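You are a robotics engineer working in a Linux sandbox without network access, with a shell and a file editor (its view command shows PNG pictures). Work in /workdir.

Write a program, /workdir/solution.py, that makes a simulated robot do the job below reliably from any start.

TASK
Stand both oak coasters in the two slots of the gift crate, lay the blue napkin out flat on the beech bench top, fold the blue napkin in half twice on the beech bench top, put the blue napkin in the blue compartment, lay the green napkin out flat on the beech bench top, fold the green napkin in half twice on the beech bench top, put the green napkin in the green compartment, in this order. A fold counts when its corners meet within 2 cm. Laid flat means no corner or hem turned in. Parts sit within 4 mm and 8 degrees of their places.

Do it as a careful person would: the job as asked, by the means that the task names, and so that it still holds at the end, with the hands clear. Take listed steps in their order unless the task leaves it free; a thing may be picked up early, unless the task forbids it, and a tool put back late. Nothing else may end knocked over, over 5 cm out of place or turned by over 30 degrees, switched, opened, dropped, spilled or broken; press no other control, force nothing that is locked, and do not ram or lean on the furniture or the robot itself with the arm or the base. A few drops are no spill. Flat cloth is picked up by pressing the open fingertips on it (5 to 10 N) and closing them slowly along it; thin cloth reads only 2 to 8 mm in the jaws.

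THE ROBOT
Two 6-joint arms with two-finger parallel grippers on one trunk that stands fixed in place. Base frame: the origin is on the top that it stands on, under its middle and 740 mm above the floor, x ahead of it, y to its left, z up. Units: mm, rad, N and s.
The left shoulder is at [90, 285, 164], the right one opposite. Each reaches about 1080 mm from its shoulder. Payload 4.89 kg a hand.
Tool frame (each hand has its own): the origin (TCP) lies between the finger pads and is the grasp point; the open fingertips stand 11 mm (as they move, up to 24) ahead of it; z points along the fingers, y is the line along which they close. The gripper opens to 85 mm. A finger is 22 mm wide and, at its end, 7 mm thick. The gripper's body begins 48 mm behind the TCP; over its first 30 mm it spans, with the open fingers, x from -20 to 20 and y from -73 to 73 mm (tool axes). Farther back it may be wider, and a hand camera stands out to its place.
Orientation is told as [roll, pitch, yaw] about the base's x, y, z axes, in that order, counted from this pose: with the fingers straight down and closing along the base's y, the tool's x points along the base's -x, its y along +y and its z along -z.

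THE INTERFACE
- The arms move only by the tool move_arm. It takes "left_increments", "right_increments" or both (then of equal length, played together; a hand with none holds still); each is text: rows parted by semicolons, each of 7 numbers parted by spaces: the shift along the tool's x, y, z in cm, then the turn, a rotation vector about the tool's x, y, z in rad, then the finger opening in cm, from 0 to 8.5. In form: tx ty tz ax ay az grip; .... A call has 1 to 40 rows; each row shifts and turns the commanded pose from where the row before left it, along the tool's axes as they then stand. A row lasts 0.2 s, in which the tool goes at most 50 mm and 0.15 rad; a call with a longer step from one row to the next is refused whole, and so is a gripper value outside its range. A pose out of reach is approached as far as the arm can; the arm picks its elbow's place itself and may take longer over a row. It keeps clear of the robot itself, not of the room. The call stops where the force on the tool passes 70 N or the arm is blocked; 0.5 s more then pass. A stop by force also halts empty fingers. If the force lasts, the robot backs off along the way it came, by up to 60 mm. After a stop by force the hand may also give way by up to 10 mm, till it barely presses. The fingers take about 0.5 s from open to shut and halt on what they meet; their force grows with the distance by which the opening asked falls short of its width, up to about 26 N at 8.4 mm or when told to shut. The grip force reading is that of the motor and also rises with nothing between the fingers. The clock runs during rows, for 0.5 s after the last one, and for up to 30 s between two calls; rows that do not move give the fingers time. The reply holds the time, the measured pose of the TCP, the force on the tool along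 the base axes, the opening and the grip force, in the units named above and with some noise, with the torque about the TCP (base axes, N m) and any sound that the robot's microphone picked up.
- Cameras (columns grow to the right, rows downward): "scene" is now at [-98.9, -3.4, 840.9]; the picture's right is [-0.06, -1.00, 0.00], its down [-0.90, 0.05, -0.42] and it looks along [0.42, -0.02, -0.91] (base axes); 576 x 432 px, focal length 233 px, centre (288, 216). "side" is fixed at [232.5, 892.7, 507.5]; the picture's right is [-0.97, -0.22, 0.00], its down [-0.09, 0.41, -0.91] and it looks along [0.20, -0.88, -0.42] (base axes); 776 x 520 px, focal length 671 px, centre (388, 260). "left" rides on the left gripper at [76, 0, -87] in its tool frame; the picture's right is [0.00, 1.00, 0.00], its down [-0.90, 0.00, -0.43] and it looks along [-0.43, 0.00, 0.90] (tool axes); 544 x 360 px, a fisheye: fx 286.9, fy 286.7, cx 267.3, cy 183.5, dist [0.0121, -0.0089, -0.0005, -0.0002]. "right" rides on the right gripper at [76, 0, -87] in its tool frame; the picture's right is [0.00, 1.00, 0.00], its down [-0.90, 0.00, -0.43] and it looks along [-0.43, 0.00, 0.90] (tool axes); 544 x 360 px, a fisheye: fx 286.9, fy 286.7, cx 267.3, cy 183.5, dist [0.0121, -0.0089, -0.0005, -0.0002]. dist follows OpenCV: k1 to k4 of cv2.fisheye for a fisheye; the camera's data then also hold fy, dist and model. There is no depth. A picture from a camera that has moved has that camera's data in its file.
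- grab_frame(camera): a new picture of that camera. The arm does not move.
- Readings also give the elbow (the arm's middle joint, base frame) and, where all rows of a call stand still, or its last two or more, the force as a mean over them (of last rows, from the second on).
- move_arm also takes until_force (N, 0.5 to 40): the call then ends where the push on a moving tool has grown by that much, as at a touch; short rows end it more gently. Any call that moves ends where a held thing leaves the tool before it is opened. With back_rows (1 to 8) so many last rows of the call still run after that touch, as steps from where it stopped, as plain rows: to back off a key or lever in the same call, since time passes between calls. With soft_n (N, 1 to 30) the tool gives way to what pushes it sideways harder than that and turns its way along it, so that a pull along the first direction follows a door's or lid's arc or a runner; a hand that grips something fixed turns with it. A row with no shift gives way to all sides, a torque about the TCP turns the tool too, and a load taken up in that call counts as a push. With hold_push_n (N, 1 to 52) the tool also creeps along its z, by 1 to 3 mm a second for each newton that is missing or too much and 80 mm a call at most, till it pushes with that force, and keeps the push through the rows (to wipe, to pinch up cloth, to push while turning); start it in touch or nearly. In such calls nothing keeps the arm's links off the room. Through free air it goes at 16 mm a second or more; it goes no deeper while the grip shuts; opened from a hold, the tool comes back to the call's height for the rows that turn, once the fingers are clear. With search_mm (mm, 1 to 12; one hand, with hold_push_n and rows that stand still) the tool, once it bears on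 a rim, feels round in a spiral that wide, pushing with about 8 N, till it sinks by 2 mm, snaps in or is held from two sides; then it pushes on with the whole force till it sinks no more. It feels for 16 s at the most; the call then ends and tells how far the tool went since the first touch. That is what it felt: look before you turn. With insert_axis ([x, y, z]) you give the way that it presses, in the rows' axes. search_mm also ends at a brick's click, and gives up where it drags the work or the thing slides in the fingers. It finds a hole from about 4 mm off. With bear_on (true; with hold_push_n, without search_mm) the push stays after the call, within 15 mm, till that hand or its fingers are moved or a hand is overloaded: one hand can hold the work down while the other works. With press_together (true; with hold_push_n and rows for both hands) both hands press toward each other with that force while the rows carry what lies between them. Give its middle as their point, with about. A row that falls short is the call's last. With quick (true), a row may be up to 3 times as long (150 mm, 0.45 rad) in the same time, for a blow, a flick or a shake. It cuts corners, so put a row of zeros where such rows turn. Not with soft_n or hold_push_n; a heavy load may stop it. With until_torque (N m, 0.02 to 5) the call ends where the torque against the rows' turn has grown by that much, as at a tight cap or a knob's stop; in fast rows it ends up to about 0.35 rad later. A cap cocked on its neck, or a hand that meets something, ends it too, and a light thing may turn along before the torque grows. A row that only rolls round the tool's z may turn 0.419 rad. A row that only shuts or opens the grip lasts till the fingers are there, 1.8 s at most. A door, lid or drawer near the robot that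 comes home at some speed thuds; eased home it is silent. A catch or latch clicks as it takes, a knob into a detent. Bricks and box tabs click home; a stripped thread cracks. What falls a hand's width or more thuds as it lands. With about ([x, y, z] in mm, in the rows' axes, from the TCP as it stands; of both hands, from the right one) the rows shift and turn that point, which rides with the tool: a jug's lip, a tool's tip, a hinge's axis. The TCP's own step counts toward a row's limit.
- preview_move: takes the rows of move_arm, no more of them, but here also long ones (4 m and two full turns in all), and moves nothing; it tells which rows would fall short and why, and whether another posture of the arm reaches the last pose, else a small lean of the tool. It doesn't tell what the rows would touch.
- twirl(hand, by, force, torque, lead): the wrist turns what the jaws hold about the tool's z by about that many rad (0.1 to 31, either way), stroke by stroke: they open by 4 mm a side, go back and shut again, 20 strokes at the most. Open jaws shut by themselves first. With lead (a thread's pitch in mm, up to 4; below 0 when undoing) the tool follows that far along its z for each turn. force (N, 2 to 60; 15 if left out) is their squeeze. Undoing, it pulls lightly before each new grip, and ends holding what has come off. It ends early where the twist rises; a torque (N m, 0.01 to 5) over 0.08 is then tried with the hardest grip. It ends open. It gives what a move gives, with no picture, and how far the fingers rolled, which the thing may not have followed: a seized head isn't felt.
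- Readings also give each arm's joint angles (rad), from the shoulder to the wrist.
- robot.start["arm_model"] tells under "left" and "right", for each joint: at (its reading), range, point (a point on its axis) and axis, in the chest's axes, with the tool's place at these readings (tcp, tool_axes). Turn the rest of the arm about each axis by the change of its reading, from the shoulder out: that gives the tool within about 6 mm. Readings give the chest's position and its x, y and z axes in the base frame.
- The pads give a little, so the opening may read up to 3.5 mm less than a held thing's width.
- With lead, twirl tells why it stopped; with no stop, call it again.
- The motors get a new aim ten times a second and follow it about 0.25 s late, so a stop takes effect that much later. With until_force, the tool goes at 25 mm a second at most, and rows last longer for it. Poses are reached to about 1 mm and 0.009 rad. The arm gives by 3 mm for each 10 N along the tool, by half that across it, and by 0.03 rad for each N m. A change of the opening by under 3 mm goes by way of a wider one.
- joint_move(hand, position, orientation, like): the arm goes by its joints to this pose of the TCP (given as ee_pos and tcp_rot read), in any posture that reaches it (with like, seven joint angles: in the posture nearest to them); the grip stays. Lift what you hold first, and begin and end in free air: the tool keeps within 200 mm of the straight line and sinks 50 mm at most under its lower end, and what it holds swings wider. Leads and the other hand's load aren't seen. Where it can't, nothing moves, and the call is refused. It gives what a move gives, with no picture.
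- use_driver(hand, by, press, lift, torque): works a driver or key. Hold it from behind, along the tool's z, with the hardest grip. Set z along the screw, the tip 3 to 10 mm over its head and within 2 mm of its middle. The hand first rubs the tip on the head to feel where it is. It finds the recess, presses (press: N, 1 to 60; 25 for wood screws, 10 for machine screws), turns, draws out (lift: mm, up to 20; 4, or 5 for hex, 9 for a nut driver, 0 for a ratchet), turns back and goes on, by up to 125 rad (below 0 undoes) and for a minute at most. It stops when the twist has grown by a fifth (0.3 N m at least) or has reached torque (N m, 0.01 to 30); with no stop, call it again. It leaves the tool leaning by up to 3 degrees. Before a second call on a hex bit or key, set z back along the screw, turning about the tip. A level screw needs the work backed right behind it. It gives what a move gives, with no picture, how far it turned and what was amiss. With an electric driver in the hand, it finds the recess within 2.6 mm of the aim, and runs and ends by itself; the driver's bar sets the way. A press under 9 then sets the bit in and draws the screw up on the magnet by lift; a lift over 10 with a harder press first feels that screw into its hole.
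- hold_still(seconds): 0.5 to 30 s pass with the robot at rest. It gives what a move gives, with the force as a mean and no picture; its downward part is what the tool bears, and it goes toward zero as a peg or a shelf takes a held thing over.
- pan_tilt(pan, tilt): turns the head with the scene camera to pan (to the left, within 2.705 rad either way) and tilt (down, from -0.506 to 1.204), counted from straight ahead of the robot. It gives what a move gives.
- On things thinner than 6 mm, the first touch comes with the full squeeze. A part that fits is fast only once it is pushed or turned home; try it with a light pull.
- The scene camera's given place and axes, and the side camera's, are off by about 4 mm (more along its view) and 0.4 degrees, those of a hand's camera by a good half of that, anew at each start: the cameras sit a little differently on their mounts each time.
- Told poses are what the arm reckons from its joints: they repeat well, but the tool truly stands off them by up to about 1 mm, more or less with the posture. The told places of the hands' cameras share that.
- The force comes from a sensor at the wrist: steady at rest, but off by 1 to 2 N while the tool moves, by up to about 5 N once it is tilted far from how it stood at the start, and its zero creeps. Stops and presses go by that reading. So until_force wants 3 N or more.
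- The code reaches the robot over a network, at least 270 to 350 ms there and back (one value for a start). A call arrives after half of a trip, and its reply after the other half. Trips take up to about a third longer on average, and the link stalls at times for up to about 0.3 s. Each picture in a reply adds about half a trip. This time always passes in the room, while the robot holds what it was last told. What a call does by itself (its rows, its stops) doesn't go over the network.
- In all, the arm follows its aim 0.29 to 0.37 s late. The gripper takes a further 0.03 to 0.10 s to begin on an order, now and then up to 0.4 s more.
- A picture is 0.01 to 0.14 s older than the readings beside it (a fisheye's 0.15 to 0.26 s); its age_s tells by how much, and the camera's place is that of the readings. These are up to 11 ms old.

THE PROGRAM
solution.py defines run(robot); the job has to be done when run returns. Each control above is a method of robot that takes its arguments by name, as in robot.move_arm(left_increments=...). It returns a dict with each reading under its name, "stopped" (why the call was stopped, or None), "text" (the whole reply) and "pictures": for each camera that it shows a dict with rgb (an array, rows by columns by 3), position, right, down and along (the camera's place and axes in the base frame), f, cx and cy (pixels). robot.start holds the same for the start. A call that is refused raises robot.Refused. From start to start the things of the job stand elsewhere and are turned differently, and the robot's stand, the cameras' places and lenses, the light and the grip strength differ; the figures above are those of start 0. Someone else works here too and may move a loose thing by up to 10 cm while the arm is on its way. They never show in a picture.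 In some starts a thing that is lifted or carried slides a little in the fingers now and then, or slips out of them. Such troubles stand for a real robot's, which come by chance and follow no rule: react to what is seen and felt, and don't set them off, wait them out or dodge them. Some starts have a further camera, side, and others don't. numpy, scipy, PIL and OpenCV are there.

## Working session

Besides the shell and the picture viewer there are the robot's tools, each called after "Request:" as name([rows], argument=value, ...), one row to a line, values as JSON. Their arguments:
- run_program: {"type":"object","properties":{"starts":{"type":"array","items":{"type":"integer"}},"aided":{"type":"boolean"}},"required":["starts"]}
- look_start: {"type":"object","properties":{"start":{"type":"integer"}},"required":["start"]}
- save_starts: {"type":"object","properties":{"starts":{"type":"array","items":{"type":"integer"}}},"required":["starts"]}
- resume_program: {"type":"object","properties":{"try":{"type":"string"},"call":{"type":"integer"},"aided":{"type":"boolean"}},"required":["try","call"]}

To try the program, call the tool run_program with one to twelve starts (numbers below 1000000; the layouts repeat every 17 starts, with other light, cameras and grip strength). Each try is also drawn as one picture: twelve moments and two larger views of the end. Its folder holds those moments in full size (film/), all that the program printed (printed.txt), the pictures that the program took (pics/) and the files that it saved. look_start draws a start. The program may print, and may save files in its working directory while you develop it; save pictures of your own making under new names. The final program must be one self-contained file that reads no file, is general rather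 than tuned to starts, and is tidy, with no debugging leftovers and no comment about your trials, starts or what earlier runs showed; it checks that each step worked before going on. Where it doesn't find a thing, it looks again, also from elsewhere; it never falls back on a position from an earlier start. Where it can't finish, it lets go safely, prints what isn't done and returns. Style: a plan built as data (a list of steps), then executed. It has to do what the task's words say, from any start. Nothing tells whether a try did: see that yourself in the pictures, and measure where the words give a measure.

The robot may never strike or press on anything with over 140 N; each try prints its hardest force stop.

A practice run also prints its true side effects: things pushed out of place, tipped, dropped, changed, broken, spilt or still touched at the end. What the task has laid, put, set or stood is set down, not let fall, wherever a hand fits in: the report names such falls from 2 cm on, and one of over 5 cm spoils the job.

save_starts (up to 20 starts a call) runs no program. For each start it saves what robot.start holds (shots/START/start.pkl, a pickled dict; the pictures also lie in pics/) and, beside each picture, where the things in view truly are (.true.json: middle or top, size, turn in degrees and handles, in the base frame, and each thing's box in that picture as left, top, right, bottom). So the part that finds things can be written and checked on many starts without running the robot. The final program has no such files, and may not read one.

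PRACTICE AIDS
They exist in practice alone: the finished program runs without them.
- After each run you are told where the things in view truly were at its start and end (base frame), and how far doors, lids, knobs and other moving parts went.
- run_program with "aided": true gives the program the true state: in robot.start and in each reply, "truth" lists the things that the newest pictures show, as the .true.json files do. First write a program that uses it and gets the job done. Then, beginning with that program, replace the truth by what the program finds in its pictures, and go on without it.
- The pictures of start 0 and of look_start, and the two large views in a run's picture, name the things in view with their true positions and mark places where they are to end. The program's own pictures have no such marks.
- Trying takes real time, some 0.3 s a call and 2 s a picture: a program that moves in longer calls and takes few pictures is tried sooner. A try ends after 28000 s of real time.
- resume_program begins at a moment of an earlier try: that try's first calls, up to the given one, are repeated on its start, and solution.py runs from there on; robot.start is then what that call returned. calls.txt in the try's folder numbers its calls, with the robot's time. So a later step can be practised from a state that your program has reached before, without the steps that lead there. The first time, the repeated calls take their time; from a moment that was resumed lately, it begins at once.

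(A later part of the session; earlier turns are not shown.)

```bash
cd /workdir; cat src/cloth.py
```

```text
import numpy as np
from sight import *
from dev import log, show, snap, nap, thing

OUTWARD = {"left": 1.0, "right": -1.0}
OTHER = {"left": "right", "right": "left"}
TIP = 24.0
VAR = {}


def tip_ahead(opening):
    """How far the fingertips stand ahead of the TCP."""
    return np.sqrt(56.8 ** 2 - (opening / 2 - 5.4) ** 2) - 32.0


def yaw_of(pose):
    return bearing(-pose.axes[:, 0])


def eased(count):
    t = np.linspace(0, 1, count + 1)[1:]
    return t * t * (3 - 2 * t)


class Hands(Arms):
    def yaw(self, hand):
        """The tool's yaw, unwrapped to lie within the wrist's range."""
        return nearest_angle(yaw_of(self.aim[hand]), self.mid_yaw(hand, self.aim[hand].pos))

    @staticmethod
    def mid_yaw(hand, pos):
        """The yaw at which the last wrist joint is in the middle of its range, with the tool upright at pos."""
        out = OUTWARD[hand]
        reach = np.array(pos[:2]) - [60.0, 420.0 * out]
        return bearing(reach) + out * np.arcsin(min(127.0 / np.linalg.norm(reach), 1.0))

    def glide(self, goals, yaws=None, step=45.0, turn=0.14, via=None, **options):
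        """One move that starts and ends gently; yaws gives the way round for tools that turn far."""
        tracks = self.tracks(goals, yaws, step, turn)
        return self.play(tracks, **options)

    def tracks(self, goals, yaws=None, step=45.0, turn=0.14, start=None):
        start = start or self.aim
        spins, count = {}, 2
        for hand, goal in goals.items():
            first = nearest_angle(yaw_of(start[hand]), self.mid_yaw(hand, start[hand].pos))
            last = nearest_angle(yaw_of(goal), self.mid_yaw(hand, goal.pos))
            level = goal.but(axes=Rotation.from_euler("z", first - last).as_matrix() @ goal.axes)
            spins[hand] = (level, last - first)
            angle = np.hypot(last - first, np.linalg.norm(turn_between(start[hand].axes, level.axes)))
            count = max(count, np.linalg.norm(goal.pos - start[hand].pos) / step, angle / turn)
        parts = ramp(count)
        return {hand: [spun(start[hand].toward(level, t), spin * t) for t in parts]
                for hand, (level, spin) in spins.items()}

    def route(self, *legs, step=45.0, turn=0.14, **options):
        hands = [hand for hand in HANDS if any(hand in leg for leg in legs)]
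        last, whole = dict(self.aim), {hand: [] for hand in hands}
        for leg in legs:
            part = self.tracks({hand: leg.get(hand, last[hand]) for hand in hands}, None, step, turn, last)
            for hand in hands:
                whole[hand] += part[hand]
                last[hand] = part[hand][-1]
        return self.play(whole, **options)


def spun(pose, angle):
    return pose.but(axes=Rotation.from_euler("z", angle).as_matrix() @ pose.axes)


def ramp(rows):
    """Parts of a way, for a move that speeds up and slows down and needs so many rows at full speed."""
    speeds = np.ones(int(np.ceil(rows)) + 1)
    speeds[[0, -1]] = 0.5
    return np.cumsum(speeds) / speeds.sum()


class Grip:
    """A place to pinch: the point between the fingertips, the way into the cloth and the tool's yaw."""

    def __init__(self, point, inward, yaw, splay=(0.0, 0.0)):
        self.point, self.inward, self.yaw, self.splay = point, inward, yaw, np.array(splay)


def on_bench(point, height, yaw, opening, way=None, lean=0.0, splay=(0.0, 0.0)):
    """The pose with the fingertips' middle at a point; with lean, the finger on the side of way stands lower."""
    axes = Rotation.from_rotvec(np.cross(UP, np.r_[splay, 0])).as_matrix() @ turned(yaw)
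    if lean:
        axes = Rotation.from_rotvec(lean * np.cross(UP, np.r_[way, 0])).as_matrix() @ axes
    return Pose(np.r_[point, height] - axes[:, 2] * tip_ahead(opening), axes, opening)


def hem_grips(a, b, inset=16.0, depth=10.0):
    """Grips for both hands near the ends of the edge a to b, which has the cloth on its left."""
    along = unit(b - a)
    inward = np.array([-along[1], along[0]])
    ends = [a + along * inset + inward * depth, b - along * inset + inward * depth]
    yaw = nearest_angle(bearing(along), -1.17, np.pi)
    if heading(yaw) @ along < 0:
        ends.reverse()
    return {hand: Grip(end, inward, yaw) for hand, end in zip(HANDS, ends)}


def facing(corners, way):
    """The corners in an order that begins with the two of the side facing that way."""
    return np.roll(corners, -int(np.argmax((corners + np.roll(corners, -1, 0)) @ way)), 0)


class Napkin:
    def __init__(self, arms, colour, crate_y):
        self.arms, self.colour, self.crate_y = arms, colour, crate_y
        self.backdrops = {}

    def say(self, tag, hands=HANDS):
        show(self.arms, tag, self.colour, hands)

    def parked(self, hand):
        return Pose([330, 290 * OUTWARD[hand], 300], turned(-0.8 * OUTWARD[hand]), 85)

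    def survey(self, hand, tag, z=2.0):
        arms = self.arms
        arms.route({hand: Pose([290, -25, 275], turned(0, 0.3), 85), OTHER[hand]: self.parked(OTHER[hand])})
        view = snap(arms, hand, tag)
        found = [o for o in patches(view, self.colour, z) if o.middle[0] < 390 and abs(o.middle[1]) < 280]
        self.say(tag, [])
        return max(found, key=lambda o: o.area) if found else None

    def pinch(self, grips, opening=45.0, slide=1.0, above=4.0, lean=0.0, press=7.0):
        """Presses the open fingertips on the cloth and shuts them; with slide, the inner one keeps its place."""
        arms = self.arms

        def at(height, gap=opening):
            return {h: on_bench(g.point + g.inward * slide * (opening - gap) / 2, height, g.yaw, gap, -g.inward, lean, g.splay)
                    for h, g in grips.items()}

        arms.route(at(95), at(above + 14))
        arms.move(at(above), step=7)
        gaps = [opening] * 6 + list(np.linspace(opening, 0, 8)) + [0, 0]
        arms.play({h: [at(above, gap)[h].but(by=turned(g.yaw)[:, 0] * 0.6 * (i % 2)) for i, gap in enumerate(gaps)]
                   for h, g in grips.items()}, hold_push_n=press)
        self.say("pinched", grips)
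        return all(arms.opening(h) > 0.3 for h in grips)

    def best_tip(self, outline, hands):
        """The hand and the grip for the most corner-like tip of the outline."""
        best = None
        for corner in outline.corners():
            for hand in hands:
                for rank, (inset, turn) in enumerate(VAR.get("tips", [(14, np.pi / 2), (20, 0.0)])):
                    point = corner.tip + corner.inward * inset
                    yaw = nearest_angle(bearing(corner.inward) + turn, self.arms.mid_yaw(hand, point), np.pi)
                    axes = turned(yaw)
                    feet = [point + axes[:2, 0] * a + axes[:2, 1] * b for a in (-12, 12) for b in (-31, 31)]
                    clear = min(max(abs(f[0] - 475) - 90, abs(f[1] - self.crate_y) - 198) for f in feet)
                    if clear < 5 or np.linalg.norm(point - [60, 420 * OUTWARD[hand]]) < 265 or point[0] < 75:
                        continue
                    cost = corner.doubt() + 0.5 * rank - OUTWARD[hand] * point[1] / 2000
                    if best is None or cost < best[0]:
                        best = (cost, hand, Grip(point, corner.inward, yaw))
        log("pick", best[1], best[2].point, best[2].inward, round(best[2].yaw, 2))
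        return best[1:]

    def hang_pose(self, holder, yaw):
        return Pose([345.0, 160.0 * OUTWARD[holder], 540.0], turned(yaw), 0)

    def lookout(self, taker):
        place = self.hang_pose(OTHER[taker], 0).pos[:2]
        yaw = -1.08 * OUTWARD[taker]
        return Pose([*(place - 175 * heading(yaw)), 315], turned(yaw, -1.15), 85)

    def halfway(self, taker):
        look = self.lookout(taker)
        return Pose([330, 150 * OUTWARD[taker], 310], turned(yaw_of(look), -0.5), 85)

    def fingertips(self, hand):
        pose = self.arms.measured(hand)
        return pose.pos + pose.axes[:, 2] * TIP

    def note_backdrop(self, holder):
        arms, taker = self.arms, OTHER[holder]
        if taker not in self.backdrops:
            high = self.hang_pose(holder, 0).but(grip=85)
            arms.route({holder: high, taker: self.halfway(taker)}, {taker: self.lookout(taker)})
            self.backdrops[taker] = snap(arms, taker, "backdrop")
            arms.route({taker: self.halfway(taker)}, {taker: self.parked(taker)})

    def hang(self, holder):
        """Holds the napkin up in front of the other hand."""
        arms, taker = self.arms, OTHER[holder]
        now = arms.aim[holder]
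        middle = arms.mid_yaw(holder, self.hang_pose(holder, 0).pos)
        high = self.hang_pose(holder, np.clip(arms.yaw(holder), middle - 2.7, middle + 2.7))
        arms.route({holder: now.but(z=380)}, {holder: high, taker: self.halfway(taker)}, {taker: self.lookout(taker)})
        self.say("hang")

    def scan(self, holder):
        arms, taker = self.arms, OTHER[holder]
        shots = []
        first, middle = arms.yaw(holder), arms.mid_yaw(holder, arms.aim[holder].pos)
        way = 1.0 if first < middle else -1.0
        for k in range(6):
            if k:
                arms.route({holder: arms.aim[holder].but(axes=turned(first + way * k * np.pi / 6))}, turn=0.14)
            view = snap(arms, taker, "scan%d" % k)
            mask = silhouette(view, self.backdrops[taker], self.colour)
            shots.append((view, mask, self.fingertips(holder), yaw_of(arms.measured(holder))))
        return carve(shots)

    def take(self, holder, body, bite=25.0):
        """The other hand takes the hanging napkin by a hem, well above its lowest tip."""
        arms, taker = self.arms, OTHER[holder]
        low = body[:, 2].min()
        rise = float(np.clip(-low - 205, 50, 80))
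        tip = body[body[:, 2] < low + 6]
        tip = tip[np.linalg.norm(tip - tip[tip[:, 2].argmin()], axis=1) < 25].mean(0)
        def layer(r):
            return body[(np.abs(body[:, 2] - low - r) < 4.5) & (np.linalg.norm(body[:, :2] - tip[:2], axis=1) < 1.2 * r + 15), :2]
        cut = layer(rise)
        _, axis, _ = fit_line(layer(40))
        spine = tip[:2] * (1 + rise / low)
        look = self.lookout(taker)
        ahead = heading(yaw_of(look))
        middle, now = arms.mid_yaw(holder, arms.aim[holder].pos), arms.yaw(holder)
        options = []
        for out in (axis, -axis):
            reach = (cut - spine) @ out
            edge = cut[reach > reach.max() - bite].mean(0)
            edge += out * (reach.max() - 4 - (edge - spine) @ out)
            yaw = nearest_angle(bearing(-ahead) - bearing(out), middle)
            cost = abs(yaw - now) * 4 - min(reach.max(), 65) + 1000 * (abs(yaw - middle) > 2.9)
            options.append((cost, yaw, edge - out * bite, reach.max()))
        _, yaw, spot, reach = min(options, key=lambda o: o[0])
        log("take: length %.0f tip" % -low, tip, "reach", np.array([o[3] for o in options]), "spot", spot, "yaw %.2f" % yaw)
        t = nap(arms.reply, self.colour)
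        log("   true corners in holder frame", ((np.array(t["own_corners"]) - self.fingertips(holder)) @ Rotation.from_euler("z", now).as_matrix()).round().tolist())
        hold = arms.aim[holder].but(axes=turned(yaw))
        target = hold.pos - TIP * UP + Rotation.from_euler("z", yaw).as_matrix() @ np.r_[spot, low + rise]
        grip = look.but(pos=target - look.axes[:, 2] * (TIP - 4))
        ready = grip.but(by=-np.r_[ahead, 0] * ((grip.pos - look.pos)[:2] @ ahead))
        arms.route({holder: hold, taker: ready})
        arms.route({taker: grip}, step=25)
        snap(arms, taker, "reach")
        arms.go(taker, grip.but(grip=0))
        self.say("taken")
        return arms.opening(taker) > 0.3

    def draw_taut(self, most):
        """Moves the hands apart till the cloth between them pulls."""
        arms = self.arms
        out = unit((arms.aim["left"].pos - arms.aim["right"].pos) * [1, 1, 0])
        arms.move({h: arms.aim[h].but(by=out * OUTWARD[h] * most / 2) for h in HANDS}, step=3, until_force=3)
        self.say("taut")

    def spread(self, holder):
        """Brings both hands level and draws the napkin taut between them."""
        arms, taker = self.arms, OTHER[holder]
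        span = np.linalg.norm(self.fingertips(holder) - self.fingertips(taker)) - 30
        swing = -np.pi / 2 * OUTWARD[taker] - yaw_of(self.lookout(taker))
        places = {h: [372, 20 * OUTWARD[holder] + span / 2 * OUTWARD[h], 320] for h in HANDS}
        middle = arms.mid_yaw(holder, places[holder])
        yaws = {holder: np.clip(arms.yaw(holder) + swing, middle - 2.5, middle + 2.5), taker: -np.pi / 2 * OUTWARD[taker]}
        arms.route({h: Pose(places[h], turned(yaws[h]), 0) for h in HANDS}, step=35, turn=0.12)
        self.draw_taut(90)

    def lay(self, way, travel, drop):
        """Draws the napkin that hangs by drop from both hands on to the bench."""
        arms = self.arms
        start = dict(arms.aim)

        def at(gone, height):
            return {h: start[h].but(by=np.r_[way * gone, 0], z=height + TIP) for h in HANDS}

        arms.route(at(0, drop + 25), step=35)
        arms.move(at(12, drop), at(65, drop - 20), at(travel - 25, 35), at(travel, 8), step=18)
        self.say("down")

    def release(self, hands, way, level, stroke=50.0, opening=32.0, lean=0.0):
        """Lets go, and strokes the edge that stood in the jaws down along way with the trailing finger."""
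        arms = self.arms
        start = {h: (self.arms.aim[h].pos[:2] + self.arms.aim[h].axes[:2, 2] * TIP, yaw_of(arms.aim[h])) for h in hands}

        def at(gone, height, gap=opening, tilt=0.0):
            return {h: on_bench(p + way * gone, level + height, yaw, gap, -way, tilt) for h, (p, yaw) in start.items()}

        arms.move(at(1, 8, 12), at(2, 8, 24), at(4, 7), at(14, 5, tilt=lean / 2), at(stroke, 4, tilt=lean),
                  at(stroke - 2, 30, tilt=lean), step=9)
        arms.route(at(stroke - 25, 100, 50))
        self.say("released", [])

    def shake_out(self, outline, hands=HANDS):
        arms = self.arms
        holder, grip = self.best_tip(outline, hands)
        taker = OTHER[holder]
        self.note_backdrop(holder)
        arms.route({taker: self.parked(taker)})
        if not self.pinch({holder: grip}, slide=0, above=6):
            arms.route({holder: arms.aim[holder].but(z=150, grip=85)})
            return False
        self.hang(holder)
        for _ in range(3):
            body = self.scan(holder)
            if not len(body):
                log("LOST")
                return False
            if self.take(holder, body):
                self.spread(holder)
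                self.lay(heading(np.pi), 235, 200)
                self.release(HANDS, heading(np.pi), 0, stroke=35)
                return True
            log("MISSED")
            arms.route({taker: self.lookout(taker)})
        return False

    def unpinch(self, grips, opening=46.0, press=4.0, slide=1.0):
        """Presses the shut fingertips on the bench and opens them, which draws the pleat flat."""
        arms = self.arms

        def at(height, gap):
            return {h: on_bench(g.point - g.inward * slide * gap / 2, height, g.yaw, gap, splay=g.splay) for h, g in grips.items()}

        gaps = [0] * 4 + list(np.linspace(0, opening, 9)) + [opening]
        arms.play({h: [at(4, gap)[h].but(by=turned(g.yaw)[:, 0] * 0.6 * (i % 2)) for i, gap in enumerate(gaps)]
                   for h, g in grips.items()}, hold_push_n=press)
        self.say("opened", grips)
        arms.route(at(25, opening), at(100, opening), step=30)
        self.say("released", [])

    def lay_flat(self, a, b, inset=20.0):
        arms = self.arms
        grips = hem_grips(a, b, inset, VAR.get("depth", 32))
        if not self.pinch(grips, opening=40, slide=0):
            log("HEM PINCH FAILED")
        half = np.linalg.norm(grips["left"].point - grips["right"].point) / 2 - 4
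        middle, yaw = sum(g.point for g in grips.values()) / 2, grips["left"].yaw
        way = np.array([0, -np.sign(cross(heading(yaw), grips["left"].inward))])

        def at(part, z):
            angle, centre = yaw * (1 - part), middle + (np.array([225, -150 * way[1]]) - middle) * part ** 2
            return {h: Pose([*(centre - OUTWARD[h] * half * heading(angle)), z], turned(angle), 0) for h in HANDS}

        arms.route(at(0, 250), step=35)
        arms.move(*[at(part, 265) for part in ramp(max(abs(yaw) / 0.13, 7))])
        self.draw_taut(30)
        taut = {h: arms.aim[h].pos[:2] for h in HANDS}

        def down(gone, height):
            return {h: on_bench(taut[h] + way * gone, height, 0, 0) for h in HANDS}

        arms.move(down(0, 220), down(12, 200), down(65, 180), down(250, 40), down(268, 30), down(258, 4), step=16)
        self.say("down")
        self.unpinch({h: Grip(taut[h] + way * 258, -way, 0) for h in HANDS})

    def smooth(self, corner, inward):
        """Pins the napkin near a corner with one finger and strokes the corner outward with the other."""
        arms = self.arms
        hand = "left" if corner[1] > -60 else "right"
        yaw = nearest_angle(bearing(inward) + np.pi / 2, 0, np.pi)

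        def at(height, gap):
            return on_bench(corner + inward * (60 - gap / 2), height, yaw, gap, inward, 0.025)

        arms.route({hand: at(95, 8), OTHER[hand]: self.parked(OTHER[hand])}, {hand: at(16, 8)})
        arms.go(hand, at(3, 8), step=7)
        arms.play({hand: [at(3, gap).but(by=turned(yaw)[:, 0] * 0.6 * (i % 2))
                          for i, gap in enumerate([8, 8, 8, *np.linspace(8, 56, 9), 56])]}, hold_push_n=4)
        self.say("smoothed", [hand])
        arms.route({hand: arms.aim[hand].but(z=120)}, step=30)

    def turn_over(self, grips, goals, level, **release):
        """Carries the held edge in an arc till the grips are over their goals, and lets go."""
        arms = self.arms
        start = {h: g.point + g.inward * 22 for h, g in grips.items()}
        way = unit(sum(goals[h].point - start[h] for h in grips))
        arc = []
        for angle in np.linspace(0, np.pi, 17)[1:]:
            part = 0.3 * (1 - np.cos(angle)) + 0.4 * angle / np.pi
            height = 70 * np.sin(angle) ** 0.9 + (level + 8) * angle / np.pi
            arc.append({h: on_bench(start[h] + (goals[h].point - start[h]) * part, height,
                                    g.yaw + (nearest_angle(goals[h].yaw, g.yaw, np.pi) - g.yaw) * part, 0)
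                        for h, g in grips.items()})
        arms.move(*arc, step=30)
        self.say("folded", grips)
        self.release(list(grips), way, level, **release)

    def fold_once(self, corners):
        a, b, c, d = facing(corners, heading(-np.pi / 2))
        grips, goals = hem_grips(a, b), hem_grips(c, d, depth=25.0)
        if not self.pinch(grips):
            log("FOLD PINCH FAILED")
        self.turn_over(grips, goals, 2.0)

    def fold_again(self, corners):
        a, b, c, d = facing(corners, heading(0))
        grips, goals = hem_grips(a, b, 17), hem_grips(c, d, 17, depth=32.0)
        grips["right"].yaw += np.pi
        if not self.pinch(grips, above=6, lean=VAR.get("lean", 0.04), press=VAR.get("press", 7)):
            log("FOLD2 PINCH FAILED")
        for h in HANDS:
            snap(self.arms, h, "grip2")
        self.turn_over(grips, goals, 6.0, stroke=42, opening=22, lean=0.12)

    def halve(self, grips, way, end, tilt=0.5, level=0.0, **pinch):
        """Pinches the napkin on the line that halves it, lifts that line and lays both halves down together."""
        arms = self.arms
        if not self.pinch(grips, slide=0, **pinch):
            log("PINCH FAILED")
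        middle = sum(g.point for g in grips.values()) / len(grips)
        start = (middle - end) @ way

        def at(gone, height, lean=0.0, gap=0.0):
            return {h: on_bench(g.point + way * (gone - start), height, g.yaw, gap, way, lean, g.splay) for h, g in grips.items()}

        arms.route(at(start, 135), at(-150, 140), step=20)
        self.say("lifted", grips)
        arms.move(at(-140, 118), at(-100, 98, tilt / 3), at(-30, 30, tilt), at(0, 8 + level, tilt), step=12)
        self.say("down", grips)
        arms.move(at(1, 10 + level, tilt, 12), at(3, 12 + level, tilt, 24), at(3 + 40 * tilt, 40 + level, tilt, 28), step=8)
        arms.route(at(30, 110, 0, 50))
        self.say("released", [])

    def put_away(self, corners, centre):
        arms = self.arms
        a, b, c, d = facing(corners, heading(0))
        inward = unit(c + d - a - b)
        hand = "left" if centre[1] > 0 else "right"
        end = np.pi / 2 * (-1 if self.colour == "green" else 1)
        yaw = nearest_angle(bearing(inward) + np.pi / 2, end, np.pi)
        arms.route({OTHER[hand]: self.parked(OTHER[hand])})
        if not self.pinch({hand: Grip((a + b) / 2 + inward * VAR.get("pin", 8), inward, yaw)}, opening=50, above=9, lean=VAR.get("lean", 0.08), press=9):
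            log("PACKET PINCH FAILED")
        snap(arms, hand, "grip3")

        def at(x, height, gap=0.0):
            return {hand: on_bench(centre + [x, 0], height, end, gap)}

        arms.route({hand: arms.aim[hand].but(by=[-25, 0, 70])}, {hand: arms.aim[hand].but(by=[-80, 0, 165])}, step=20)
        self.say("lifted", [hand])
        arms.route(at(-60, 190), step=30)
        self.say("carried", [hand])
        snap(arms, "scene", "carried")
        arms.move(at(-60, 128), at(-30, 108), at(35, 45), at(55, 20), step=12)
        self.say("in", [hand])
        arms.move(at(55, 22, 14), at(55, 24, 26), at(55, 60, 26), step=8)
        arms.route(at(55, 160, 50))
        self.say("released", [])
```

```bash
cd /workdir; cat src/exp_011.txt; echo ------; cat src/exp_015.txt; echo -----; cat src/exp_016.txt; echo ----; cat src/kin.py; ls tools runs; cat tools/rigidtest.py tools/brief.py tools/tops.py tools/crop.py
```

```text
import sys,os; sys.path.insert(0,'/workdir/src')
from dev import *
from cloth import *
import traceback
def measure(o):
    q=o.quad(); gaps=np.array([-o.depth(c) for c in q])
    log('area %.0f'%o.area,'quad',q.round().tolist(),'sides',side_lengths(q),'gaps',gaps)
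    return q,gaps
def run(robot):
    A=Hands(robot); st=start_no()
    colour,h=('green','left') if st%4 else ('blue','right')
    VAR.update(lean=[0.02,0.05,0.08][st%3],press=[7,14][st//3%2])
    if st%2==0: VAR['tips']=[(48,np.pi/2),(48,0.0),(30,np.pi/2),(14,np.pi/2),(20,0.0)]
    log(VAR,colour)
    cy=thing(A.reply,'plywood gift crate')[0]['centre'][1]
    N=Napkin(A,colour,cy)
    c=np.array(nap(A.reply,colour)['centre'])
    A.route({h:Pose([c[0]-20,c[1],230],turned(0,0.2),85),OTHER[h]:N.parked(OTHER[h])})
    v=snap(A,h,'heap')
    o=min(patches(v,colour,8),key=lambda o:np.linalg.norm(o.middle-c[:2]))
    try:
        N.shake_out(o,[h]); smoothed=False
        for k in range(7):
            o=N.survey('left','laid%d'%k)
            q,gaps=measure(o)
            if A.reply['t']>210: break
            if side_lengths(q).min()>215 and o.area>0.85*SIDE**2:
                if side_lengths(q).min()>240 and gaps.max()<10:
                    N.fold_once(q)
                    q,_=measure(N.survey('left','fold1',5))
                    N.fold_again(q)
                    q,_=measure(N.survey('left','fold2',10))
                    N.put_away(q,np.array([475,cy+(108 if colour=='green' else -108)]))
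                    A.route({'left':Pose([500,cy+(108 if colour=='green' else -108),230],turned(0,0.3),85),'right':N.parked('right').but(by=[0,-100,0])})
                    snap(A,'left','end'); N.say('end',[])
                    break
                if gaps.max()>=10 and not smoothed:
                    for c in q[gaps>=10]: N.smooth(c,unit(q.mean(0)-c))
                    smoothed=True
                else:
                    a,b=facing(q,heading(np.pi/2))[:2]; N.lay_flat(a,b,24); smoothed=False
                continue
            hems=o.hems()
            log('hems',[(round(float(d),1),a.tip.round().tolist(),b.tip.round().tolist()) for d,a,b in hems[:3]])
            hems=[x for x in hems if hem_grips(x[1].tip,x[2].tip)['left'].yaw>-2.3]
            if hems and hems[0][0]<7: N.lay_flat(hems[0][1].tip,hems[0][2].tip)
            else: N.shake_out(o)
    except Exception:
        log(traceback.format_exc()[-400:])
------
import sys,os; sys.path.insert(0,'/workdir/src')
from dev import *
from cloth import *
import traceback
def measure(o):
    q=o.quad(); gaps=np.array([-o.depth(c) for c in q])
    log('area %.0f'%o.area,'quad',q.round().tolist(),'sides',side_lengths(q),'gaps',gaps)
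    return q,gaps
def run(robot):
    A=Hands(robot)
    for h in HANDS: A.aim[h].grip=85
    N=Napkin(A,'blue',-25)
    q,_=measure(N.survey('left','laid'))
    for way,depth in ((0,32),(np.pi/2,38),(-np.pi/2,28)):
        VAR['depth']=depth
        a,b,c,d=facing(q,heading(way))
        N.lay_flat(a,b)
        q,_=measure(N.survey('left','laid'))
-----
import sys,os; sys.path.insert(0,'/workdir/src')
from dev import *
from cloth import *
import traceback
def cs(A,tag):
    r=A.reply
    log(tag,'t',r['t'],r['left_ee_pos'],np.round(r['left_tcp_rot'],2),r['left_opening'],r['left_gripper_force'],r['left_wrist_force'],(r['stopped'] or '')[:60],[ [t['centre'],t.get('yaw'),t.get('tilt')] for t in r['truth'] if t['name'] in('oak coaster','plywood gift crate','coaster holder')], r['text'][r['text'].find('sound'):][:80] if 'sound' in r['text'] else '')
def run(robot):
    A=Hands(robot)
    log(thing(A.reply,'oak coaster'))
    try:
        A.route({'left':Pose([330,290,300],turned(0,0.2),85),'right':Pose([330,-290,300],turned(0.8),85)})
        snap(A,'scene','all'); snap(A,'left','park')
        cr=np.array(thing(A.reply,'plywood gift crate')[0]['centre'][:2])
        for yaw in (-np.pi,0):
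            A.route({'left':Pose([*(cr+heading(yaw)*25),160],turned(yaw),85)} if yaw==0 else {'left':Pose([*(cr+heading(yaw)*25),160],turned(-3.13),85)})
            snap(A,'left','crate'); cs(A,'crate')
        for k in range(2):
            A.route({'left':Pose([520,cr[1]+430,300],turned(0,0.3),85)})
            snap(A,'left','high'); cs(A,'high')
            def pick():
                c=[t for t in thing(A.reply,'oak coaster') if t['centre'][1]>cr[1]+250]
                c=min(c,key=lambda t:t['centre'][1]); return np.array(c['centre'][:2]),np.radians(c['yaw'])
            p,yaw=pick()
            A.route({'left':Pose([*(p+heading(yaw)*30),165],turned(yaw),60)})
            snap(A,'left','close'); cs(A,'close')
            p,yaw=pick()
            g=Pose([*p,96],turned(yaw),36)
            A.route({'left':g.but(z=140)})
            A.go('left',g,step=10,until_force=8)
            A.go('left',g.but(grip=0)); cs(A,'grasp')
            g=g.but(grip=0)
            A.go('left',g.but(z=125),step=10)
            A.route({'left':g.but(z=210)}); cs(A,'lifted')
            cr=np.array(thing(A.reply,'plywood gift crate')[0]['centre'][:2])
            s=Pose([cr[0],cr[1]+[-12.25,12.25][k],210],turned(0),0)
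            A.route({'left':s},{'left':s.but(z=140)}); snap(A,'left','over'); cs(A,'over')
            t=thing(A.reply,'plywood gift crate')[0]; cr=np.array(t['centre'][:2])
            s=Pose([cr[0],cr[1]+[-12.25,12.25][k],140],turned(np.radians(t['yaw'])),0)
            A.go('left',s); A.go('left',s.but(z=88),step=4,until_force=6); cs(A,'in')
            s=A.aim['left']
            A.go('left',s.but(grip=17)); A.go('left',s.but(grip=17,z=150),step=12); cs(A,'out')
            A.route({'left':Pose([cr[0]+25,cr[1],175],turned(0),85)}); snap(A,'left','placed'); cs(A,'placed')
    except Exception:
        log(traceback.format_exc()[-400:])
----
import numpy as np, pickle
from scipy.spatial.transform import Rotation
from motion import *
M=pickle.load(open('/workdir/shots/0/start.pkl','rb'))['arm_model']
J=[0,1,3,4,5,6]
def fk(hand,q):
    m=M[hand]; R=np.eye(3); t=np.zeros(3); pts=[]; axs=[]
    for k,j in enumerate(J):
        p=np.array(m['point'][j])+[0,0,164]; a=np.array(m['axis'][j]); a=a/np.linalg.norm(a)
        pts.append(R@p+t); axs.append(R@a)
        r=Rotation.from_rotvec(a*(q[k]-m['at'][j])).as_matrix()
        t=t+R@(p-r@p); R=R@r
    return R@(np.array(m['tcp'])+[0,0,164])+t, R@np.array(m['tool_axes']).T, np.array(pts), np.array(axs)
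def q0(hand): return np.array([M[hand]['at'][j] for j in J])
def ik(hand,pos,R,q):
    q=q.copy()
    for i in range(50):
        p,Rr,pts,axs=fk(hand,q)
        e=np.r_[(pos-p)/300,Rotation.from_matrix(R@Rr.T).as_rotvec()]
        if np.linalg.norm(e)<1e-4: break
        Jm=np.vstack([np.cross(axs,p-pts).T/300,axs.T])
        dq=Jm.T@np.linalg.solve(Jm@Jm.T+1e-5*np.eye(6),e)
        q+=dq*min(1,0.3/abs(dq).max())
    return q,np.linalg.norm(e)
def follow(hand,poses,q=None,verbose=True):
    q=q0(hand) if q is None else q
    p,R,_,_=fk(hand,q); cur=Pose(p,R,0)
    rng=np.array([M[hand]['range'][j] for j in J])
    for P in poses:
        worst=0;marg=9;jump=0
        for i in range(20):
            w=cur.toward(P,(i+1)/20); qn,e=ik(hand,w.pos,w.axes,q); worst=max(worst,e); jump=max(jump,abs(qn-q).max()); q=qn
            marg=min(marg,(q-rng[:,0]).min(),(rng[:,1]-q).min())
        cur=P
        if verbose:
            pts=fk(hand,q)[2]
            print(hand,P.pos.round(),'q',np.round(q,2).tolist(),'err %.3f marg %.2f jump %.2f'%(worst,marg,jump),'elbow',pts[2].round(),'w1',pts[3].round(),'w2',pts[4].round())
    return q
runs:
002_start0
003_start0
004_start0
004_start1
004_start2
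005_start0
005_start1
005_start2
005_start3
005_start4
005_start5
005_start6
005_start7
006_start0
006_start1
006_start2
006_start3
006_start4
006_start5
007_start0
007_start1
007_start10
007_start2
007_start3
007_start4
007_start5
007_start6
007_start7
007_start9
008_start0
009_start0
010_start0
011_start0
011_start1
011_start2
011_start3
011_start4
011_start5
012_start0
013_start0
014_start0
015_start0
016_start19
016_start23
016_start25
016_start27
016_start29
016_start30
016_start32
016_start33

tools:
brief.py
carvetest.py
crop.py
mont.py
rigidtest.py
scans.py
scanview.py
summ.py
tops.py
import sys,json,glob,time; sys.path.insert(0,'/workdir/src')
from rigid import *
np.set_printoptions(precision=1,suppress=True,linewidth=200)
def truth(f):
    return json.load(open(f[:-4]+'.true.json'))['things'] if 'shots' in f else json.load(open(f[:-4]+'.json'))['truth']
def err(p,t): return '%5.1f %5.1f %4.1f s%.2f |'%(*(p.middle-t['centre'][:2]),np.degrees(nearest_angle(p.yaw-np.radians(t['yaw']),0,np.pi)),p.score)
if 'scene' in sys.argv:
  for f in sorted(glob.glob('/workdir/shots/*/pics/000_scene.png')):
    v=load(f); t=[x for x in truth(f) if 'crate' in x['name']][0]; t0=time.time()
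    p=spot_crate(v,Place([400,0],0),400,np.radians(np.arange(0,360,6)))
    print(err(p,t),'%.2f'%p.yaw,end=' ')
  print(time.time()-t0)
if 'crate' in sys.argv:
  for d in sorted(glob.glob('/workdir/runs/016*')):
    for f in sorted(glob.glob(d+'/snaps/*')):
        if not f.endswith('png') or not any(k in f for k in('crate','over','placed')): continue
        v=load(f); t=[x for x in truth(f) if 'crate' in x['name']][0]; t0=time.time()
        p0=spot_crate(v,Place(np.array(t['centre'][:2])+[40,-50],0.1),130,np.radians(np.arange(-30,31,5)))
        p=measure_crate(v,p0)
        print(err(p,t),end='')
    print(' rough',err(p0,t),'%.1f'%(time.time()-t0))
if 'edge' in sys.argv:
  for d in sorted(glob.glob('/workdir/runs/016*')):
    for f in sorted(glob.glob(d+'/snaps/*')):
        if not f.endswith('png') or not any(k in f for k in('high','close')): continue
        v=load(f); T=[x for x in truth(f) if x['name']=='oak coaster']; t0=time.time()
        L=edge_likeness(v)
        cy=[x for x in truth(f.replace(f.split('/')[-1],'001_all_scene.png')) if 'crate' in x['name']][0]['centre'][1]
        if 'high' in f: p=find_edge(v,L,98,Place([500,cy+450],0),220,np.radians(np.arange(-90,90,6)))
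        else:
            t=min([x for x in T if x['centre'][1]>cy+200],key=lambda t:t['centre'][1]); p=find_edge(v,L,98,Place(t['centre'][:2],np.radians(t['yaw'])),20,np.radians(np.arange(-18,19,6)))
        t=min(T,key=lambda t:np.linalg.norm(p.middle-t['centre'][:2]))
        print(err(p,t),end='')
    print('%.1f'%(time.time()-t0))
import sys,re,glob
# brief.py run start... : one line a log entry
keep=sys.argv[2].split(',') if len(sys.argv)>2 else None
for d in sorted(glob.glob('/workdir/runs/'+sys.argv[1]),key=lambda d:int(d.split('start')[-1])):
    print('==',d.split('/')[-1])
    txt=open(d+'/log.txt').read()
    for e in re.split(r'\n(?=\[ *\d+\])',txt):
        e=re.sub(r'\s+',' ',e); e=re.sub(r'^\[ *\d+\] ','',e); e=e.replace(', ',',').replace('.0,',',').replace('.0]',']')
        if keep is None or any(e.startswith(k) for k in keep): print(e[:260])
import sys,glob,os; sys.path.insert(0,'/workdir/src')
from geo import *
# tops.py runglob tags res : top views of the work area, one row a start
tags=sys.argv[2].split(','); res=float(sys.argv[3]); rows=[]
for d in sorted(glob.glob('/workdir/runs/'+sys.argv[1]),key=lambda d:int(d.split('start')[-1])):
    row=[]
    for f in sorted(glob.glob(d+'/snaps/*.png')):
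        tag=os.path.basename(f).split('_')[1]
        if not any(tag.startswith(t) for t in tags): continue
        v=load(f); y=v.pos[1]
        im=ortho(v,30,400,y-200,y+200,2,res).copy()
        t=[t for t in (json.load(open(f[:-4]+'.json'))['truth'] or []) if 'napkin' in t['name'] and t['centre'][0]<400]
        if t:
            for c in t[0]['own_corners']: cv2.circle(im,(int((y+200-c[1])/res),int((400-c[0])/res)),2,(255,0,0),-1)
        cv2.putText(im,d.split('start')[-1]+' '+tag+(' %d'%(100*t[0]['lies_open']) if t else ''),(2,10),0,0.4,(0,0,0),1)
        row.append(im)
    rows.append(row)
ims=[i for r in rows for i in r]; h,w=ims[0].shape[:2]; per=int(1700//w)
ims=[cv2.resize(i,(w,h)) for i in ims]
while len(ims)%per: ims.append(ims[0]*0)
Image.fromarray(np.vstack([np.hstack(ims[i:i+per]) for i in range(0,len(ims),per)])).save('/workdir/view/a.png')
import sys,glob,os
from PIL import Image, ImageDraw
# crop.py cols scale x0,y0,x1,y1 run_start:pattern ...
cols,sc=int(sys.argv[1]),float(sys.argv[2]); box=[int(a) for a in sys.argv[3].split(',')]
ims=[]
for a in sys.argv[4:]:
    r,p=a.split(':'); n,s=r.split('_')
    for f in sorted(glob.glob('/workdir/runs/%s_start%s/snaps/*%s*.png'%(n,s,p))):
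        i=Image.open(f).convert('RGB').crop(box); i=i.resize((int(i.width*sc),int(i.height*sc)),Image.LANCZOS)
        ImageDraw.Draw(i).text((3,3),f.split('/')[3].split('start')[1]+' '+os.path.basename(f)[:-4],fill=(255,0,255)); ims.append(i)
w,h=ims[0].size
W=Image.new('RGB',(w*cols,h*((len(ims)+cols-1)//cols)))
for k,i in enumerate(ims): W.paste(i,((k%cols)*w,(k//cols)*h))
W.save('/workdir/view/a.png')
```

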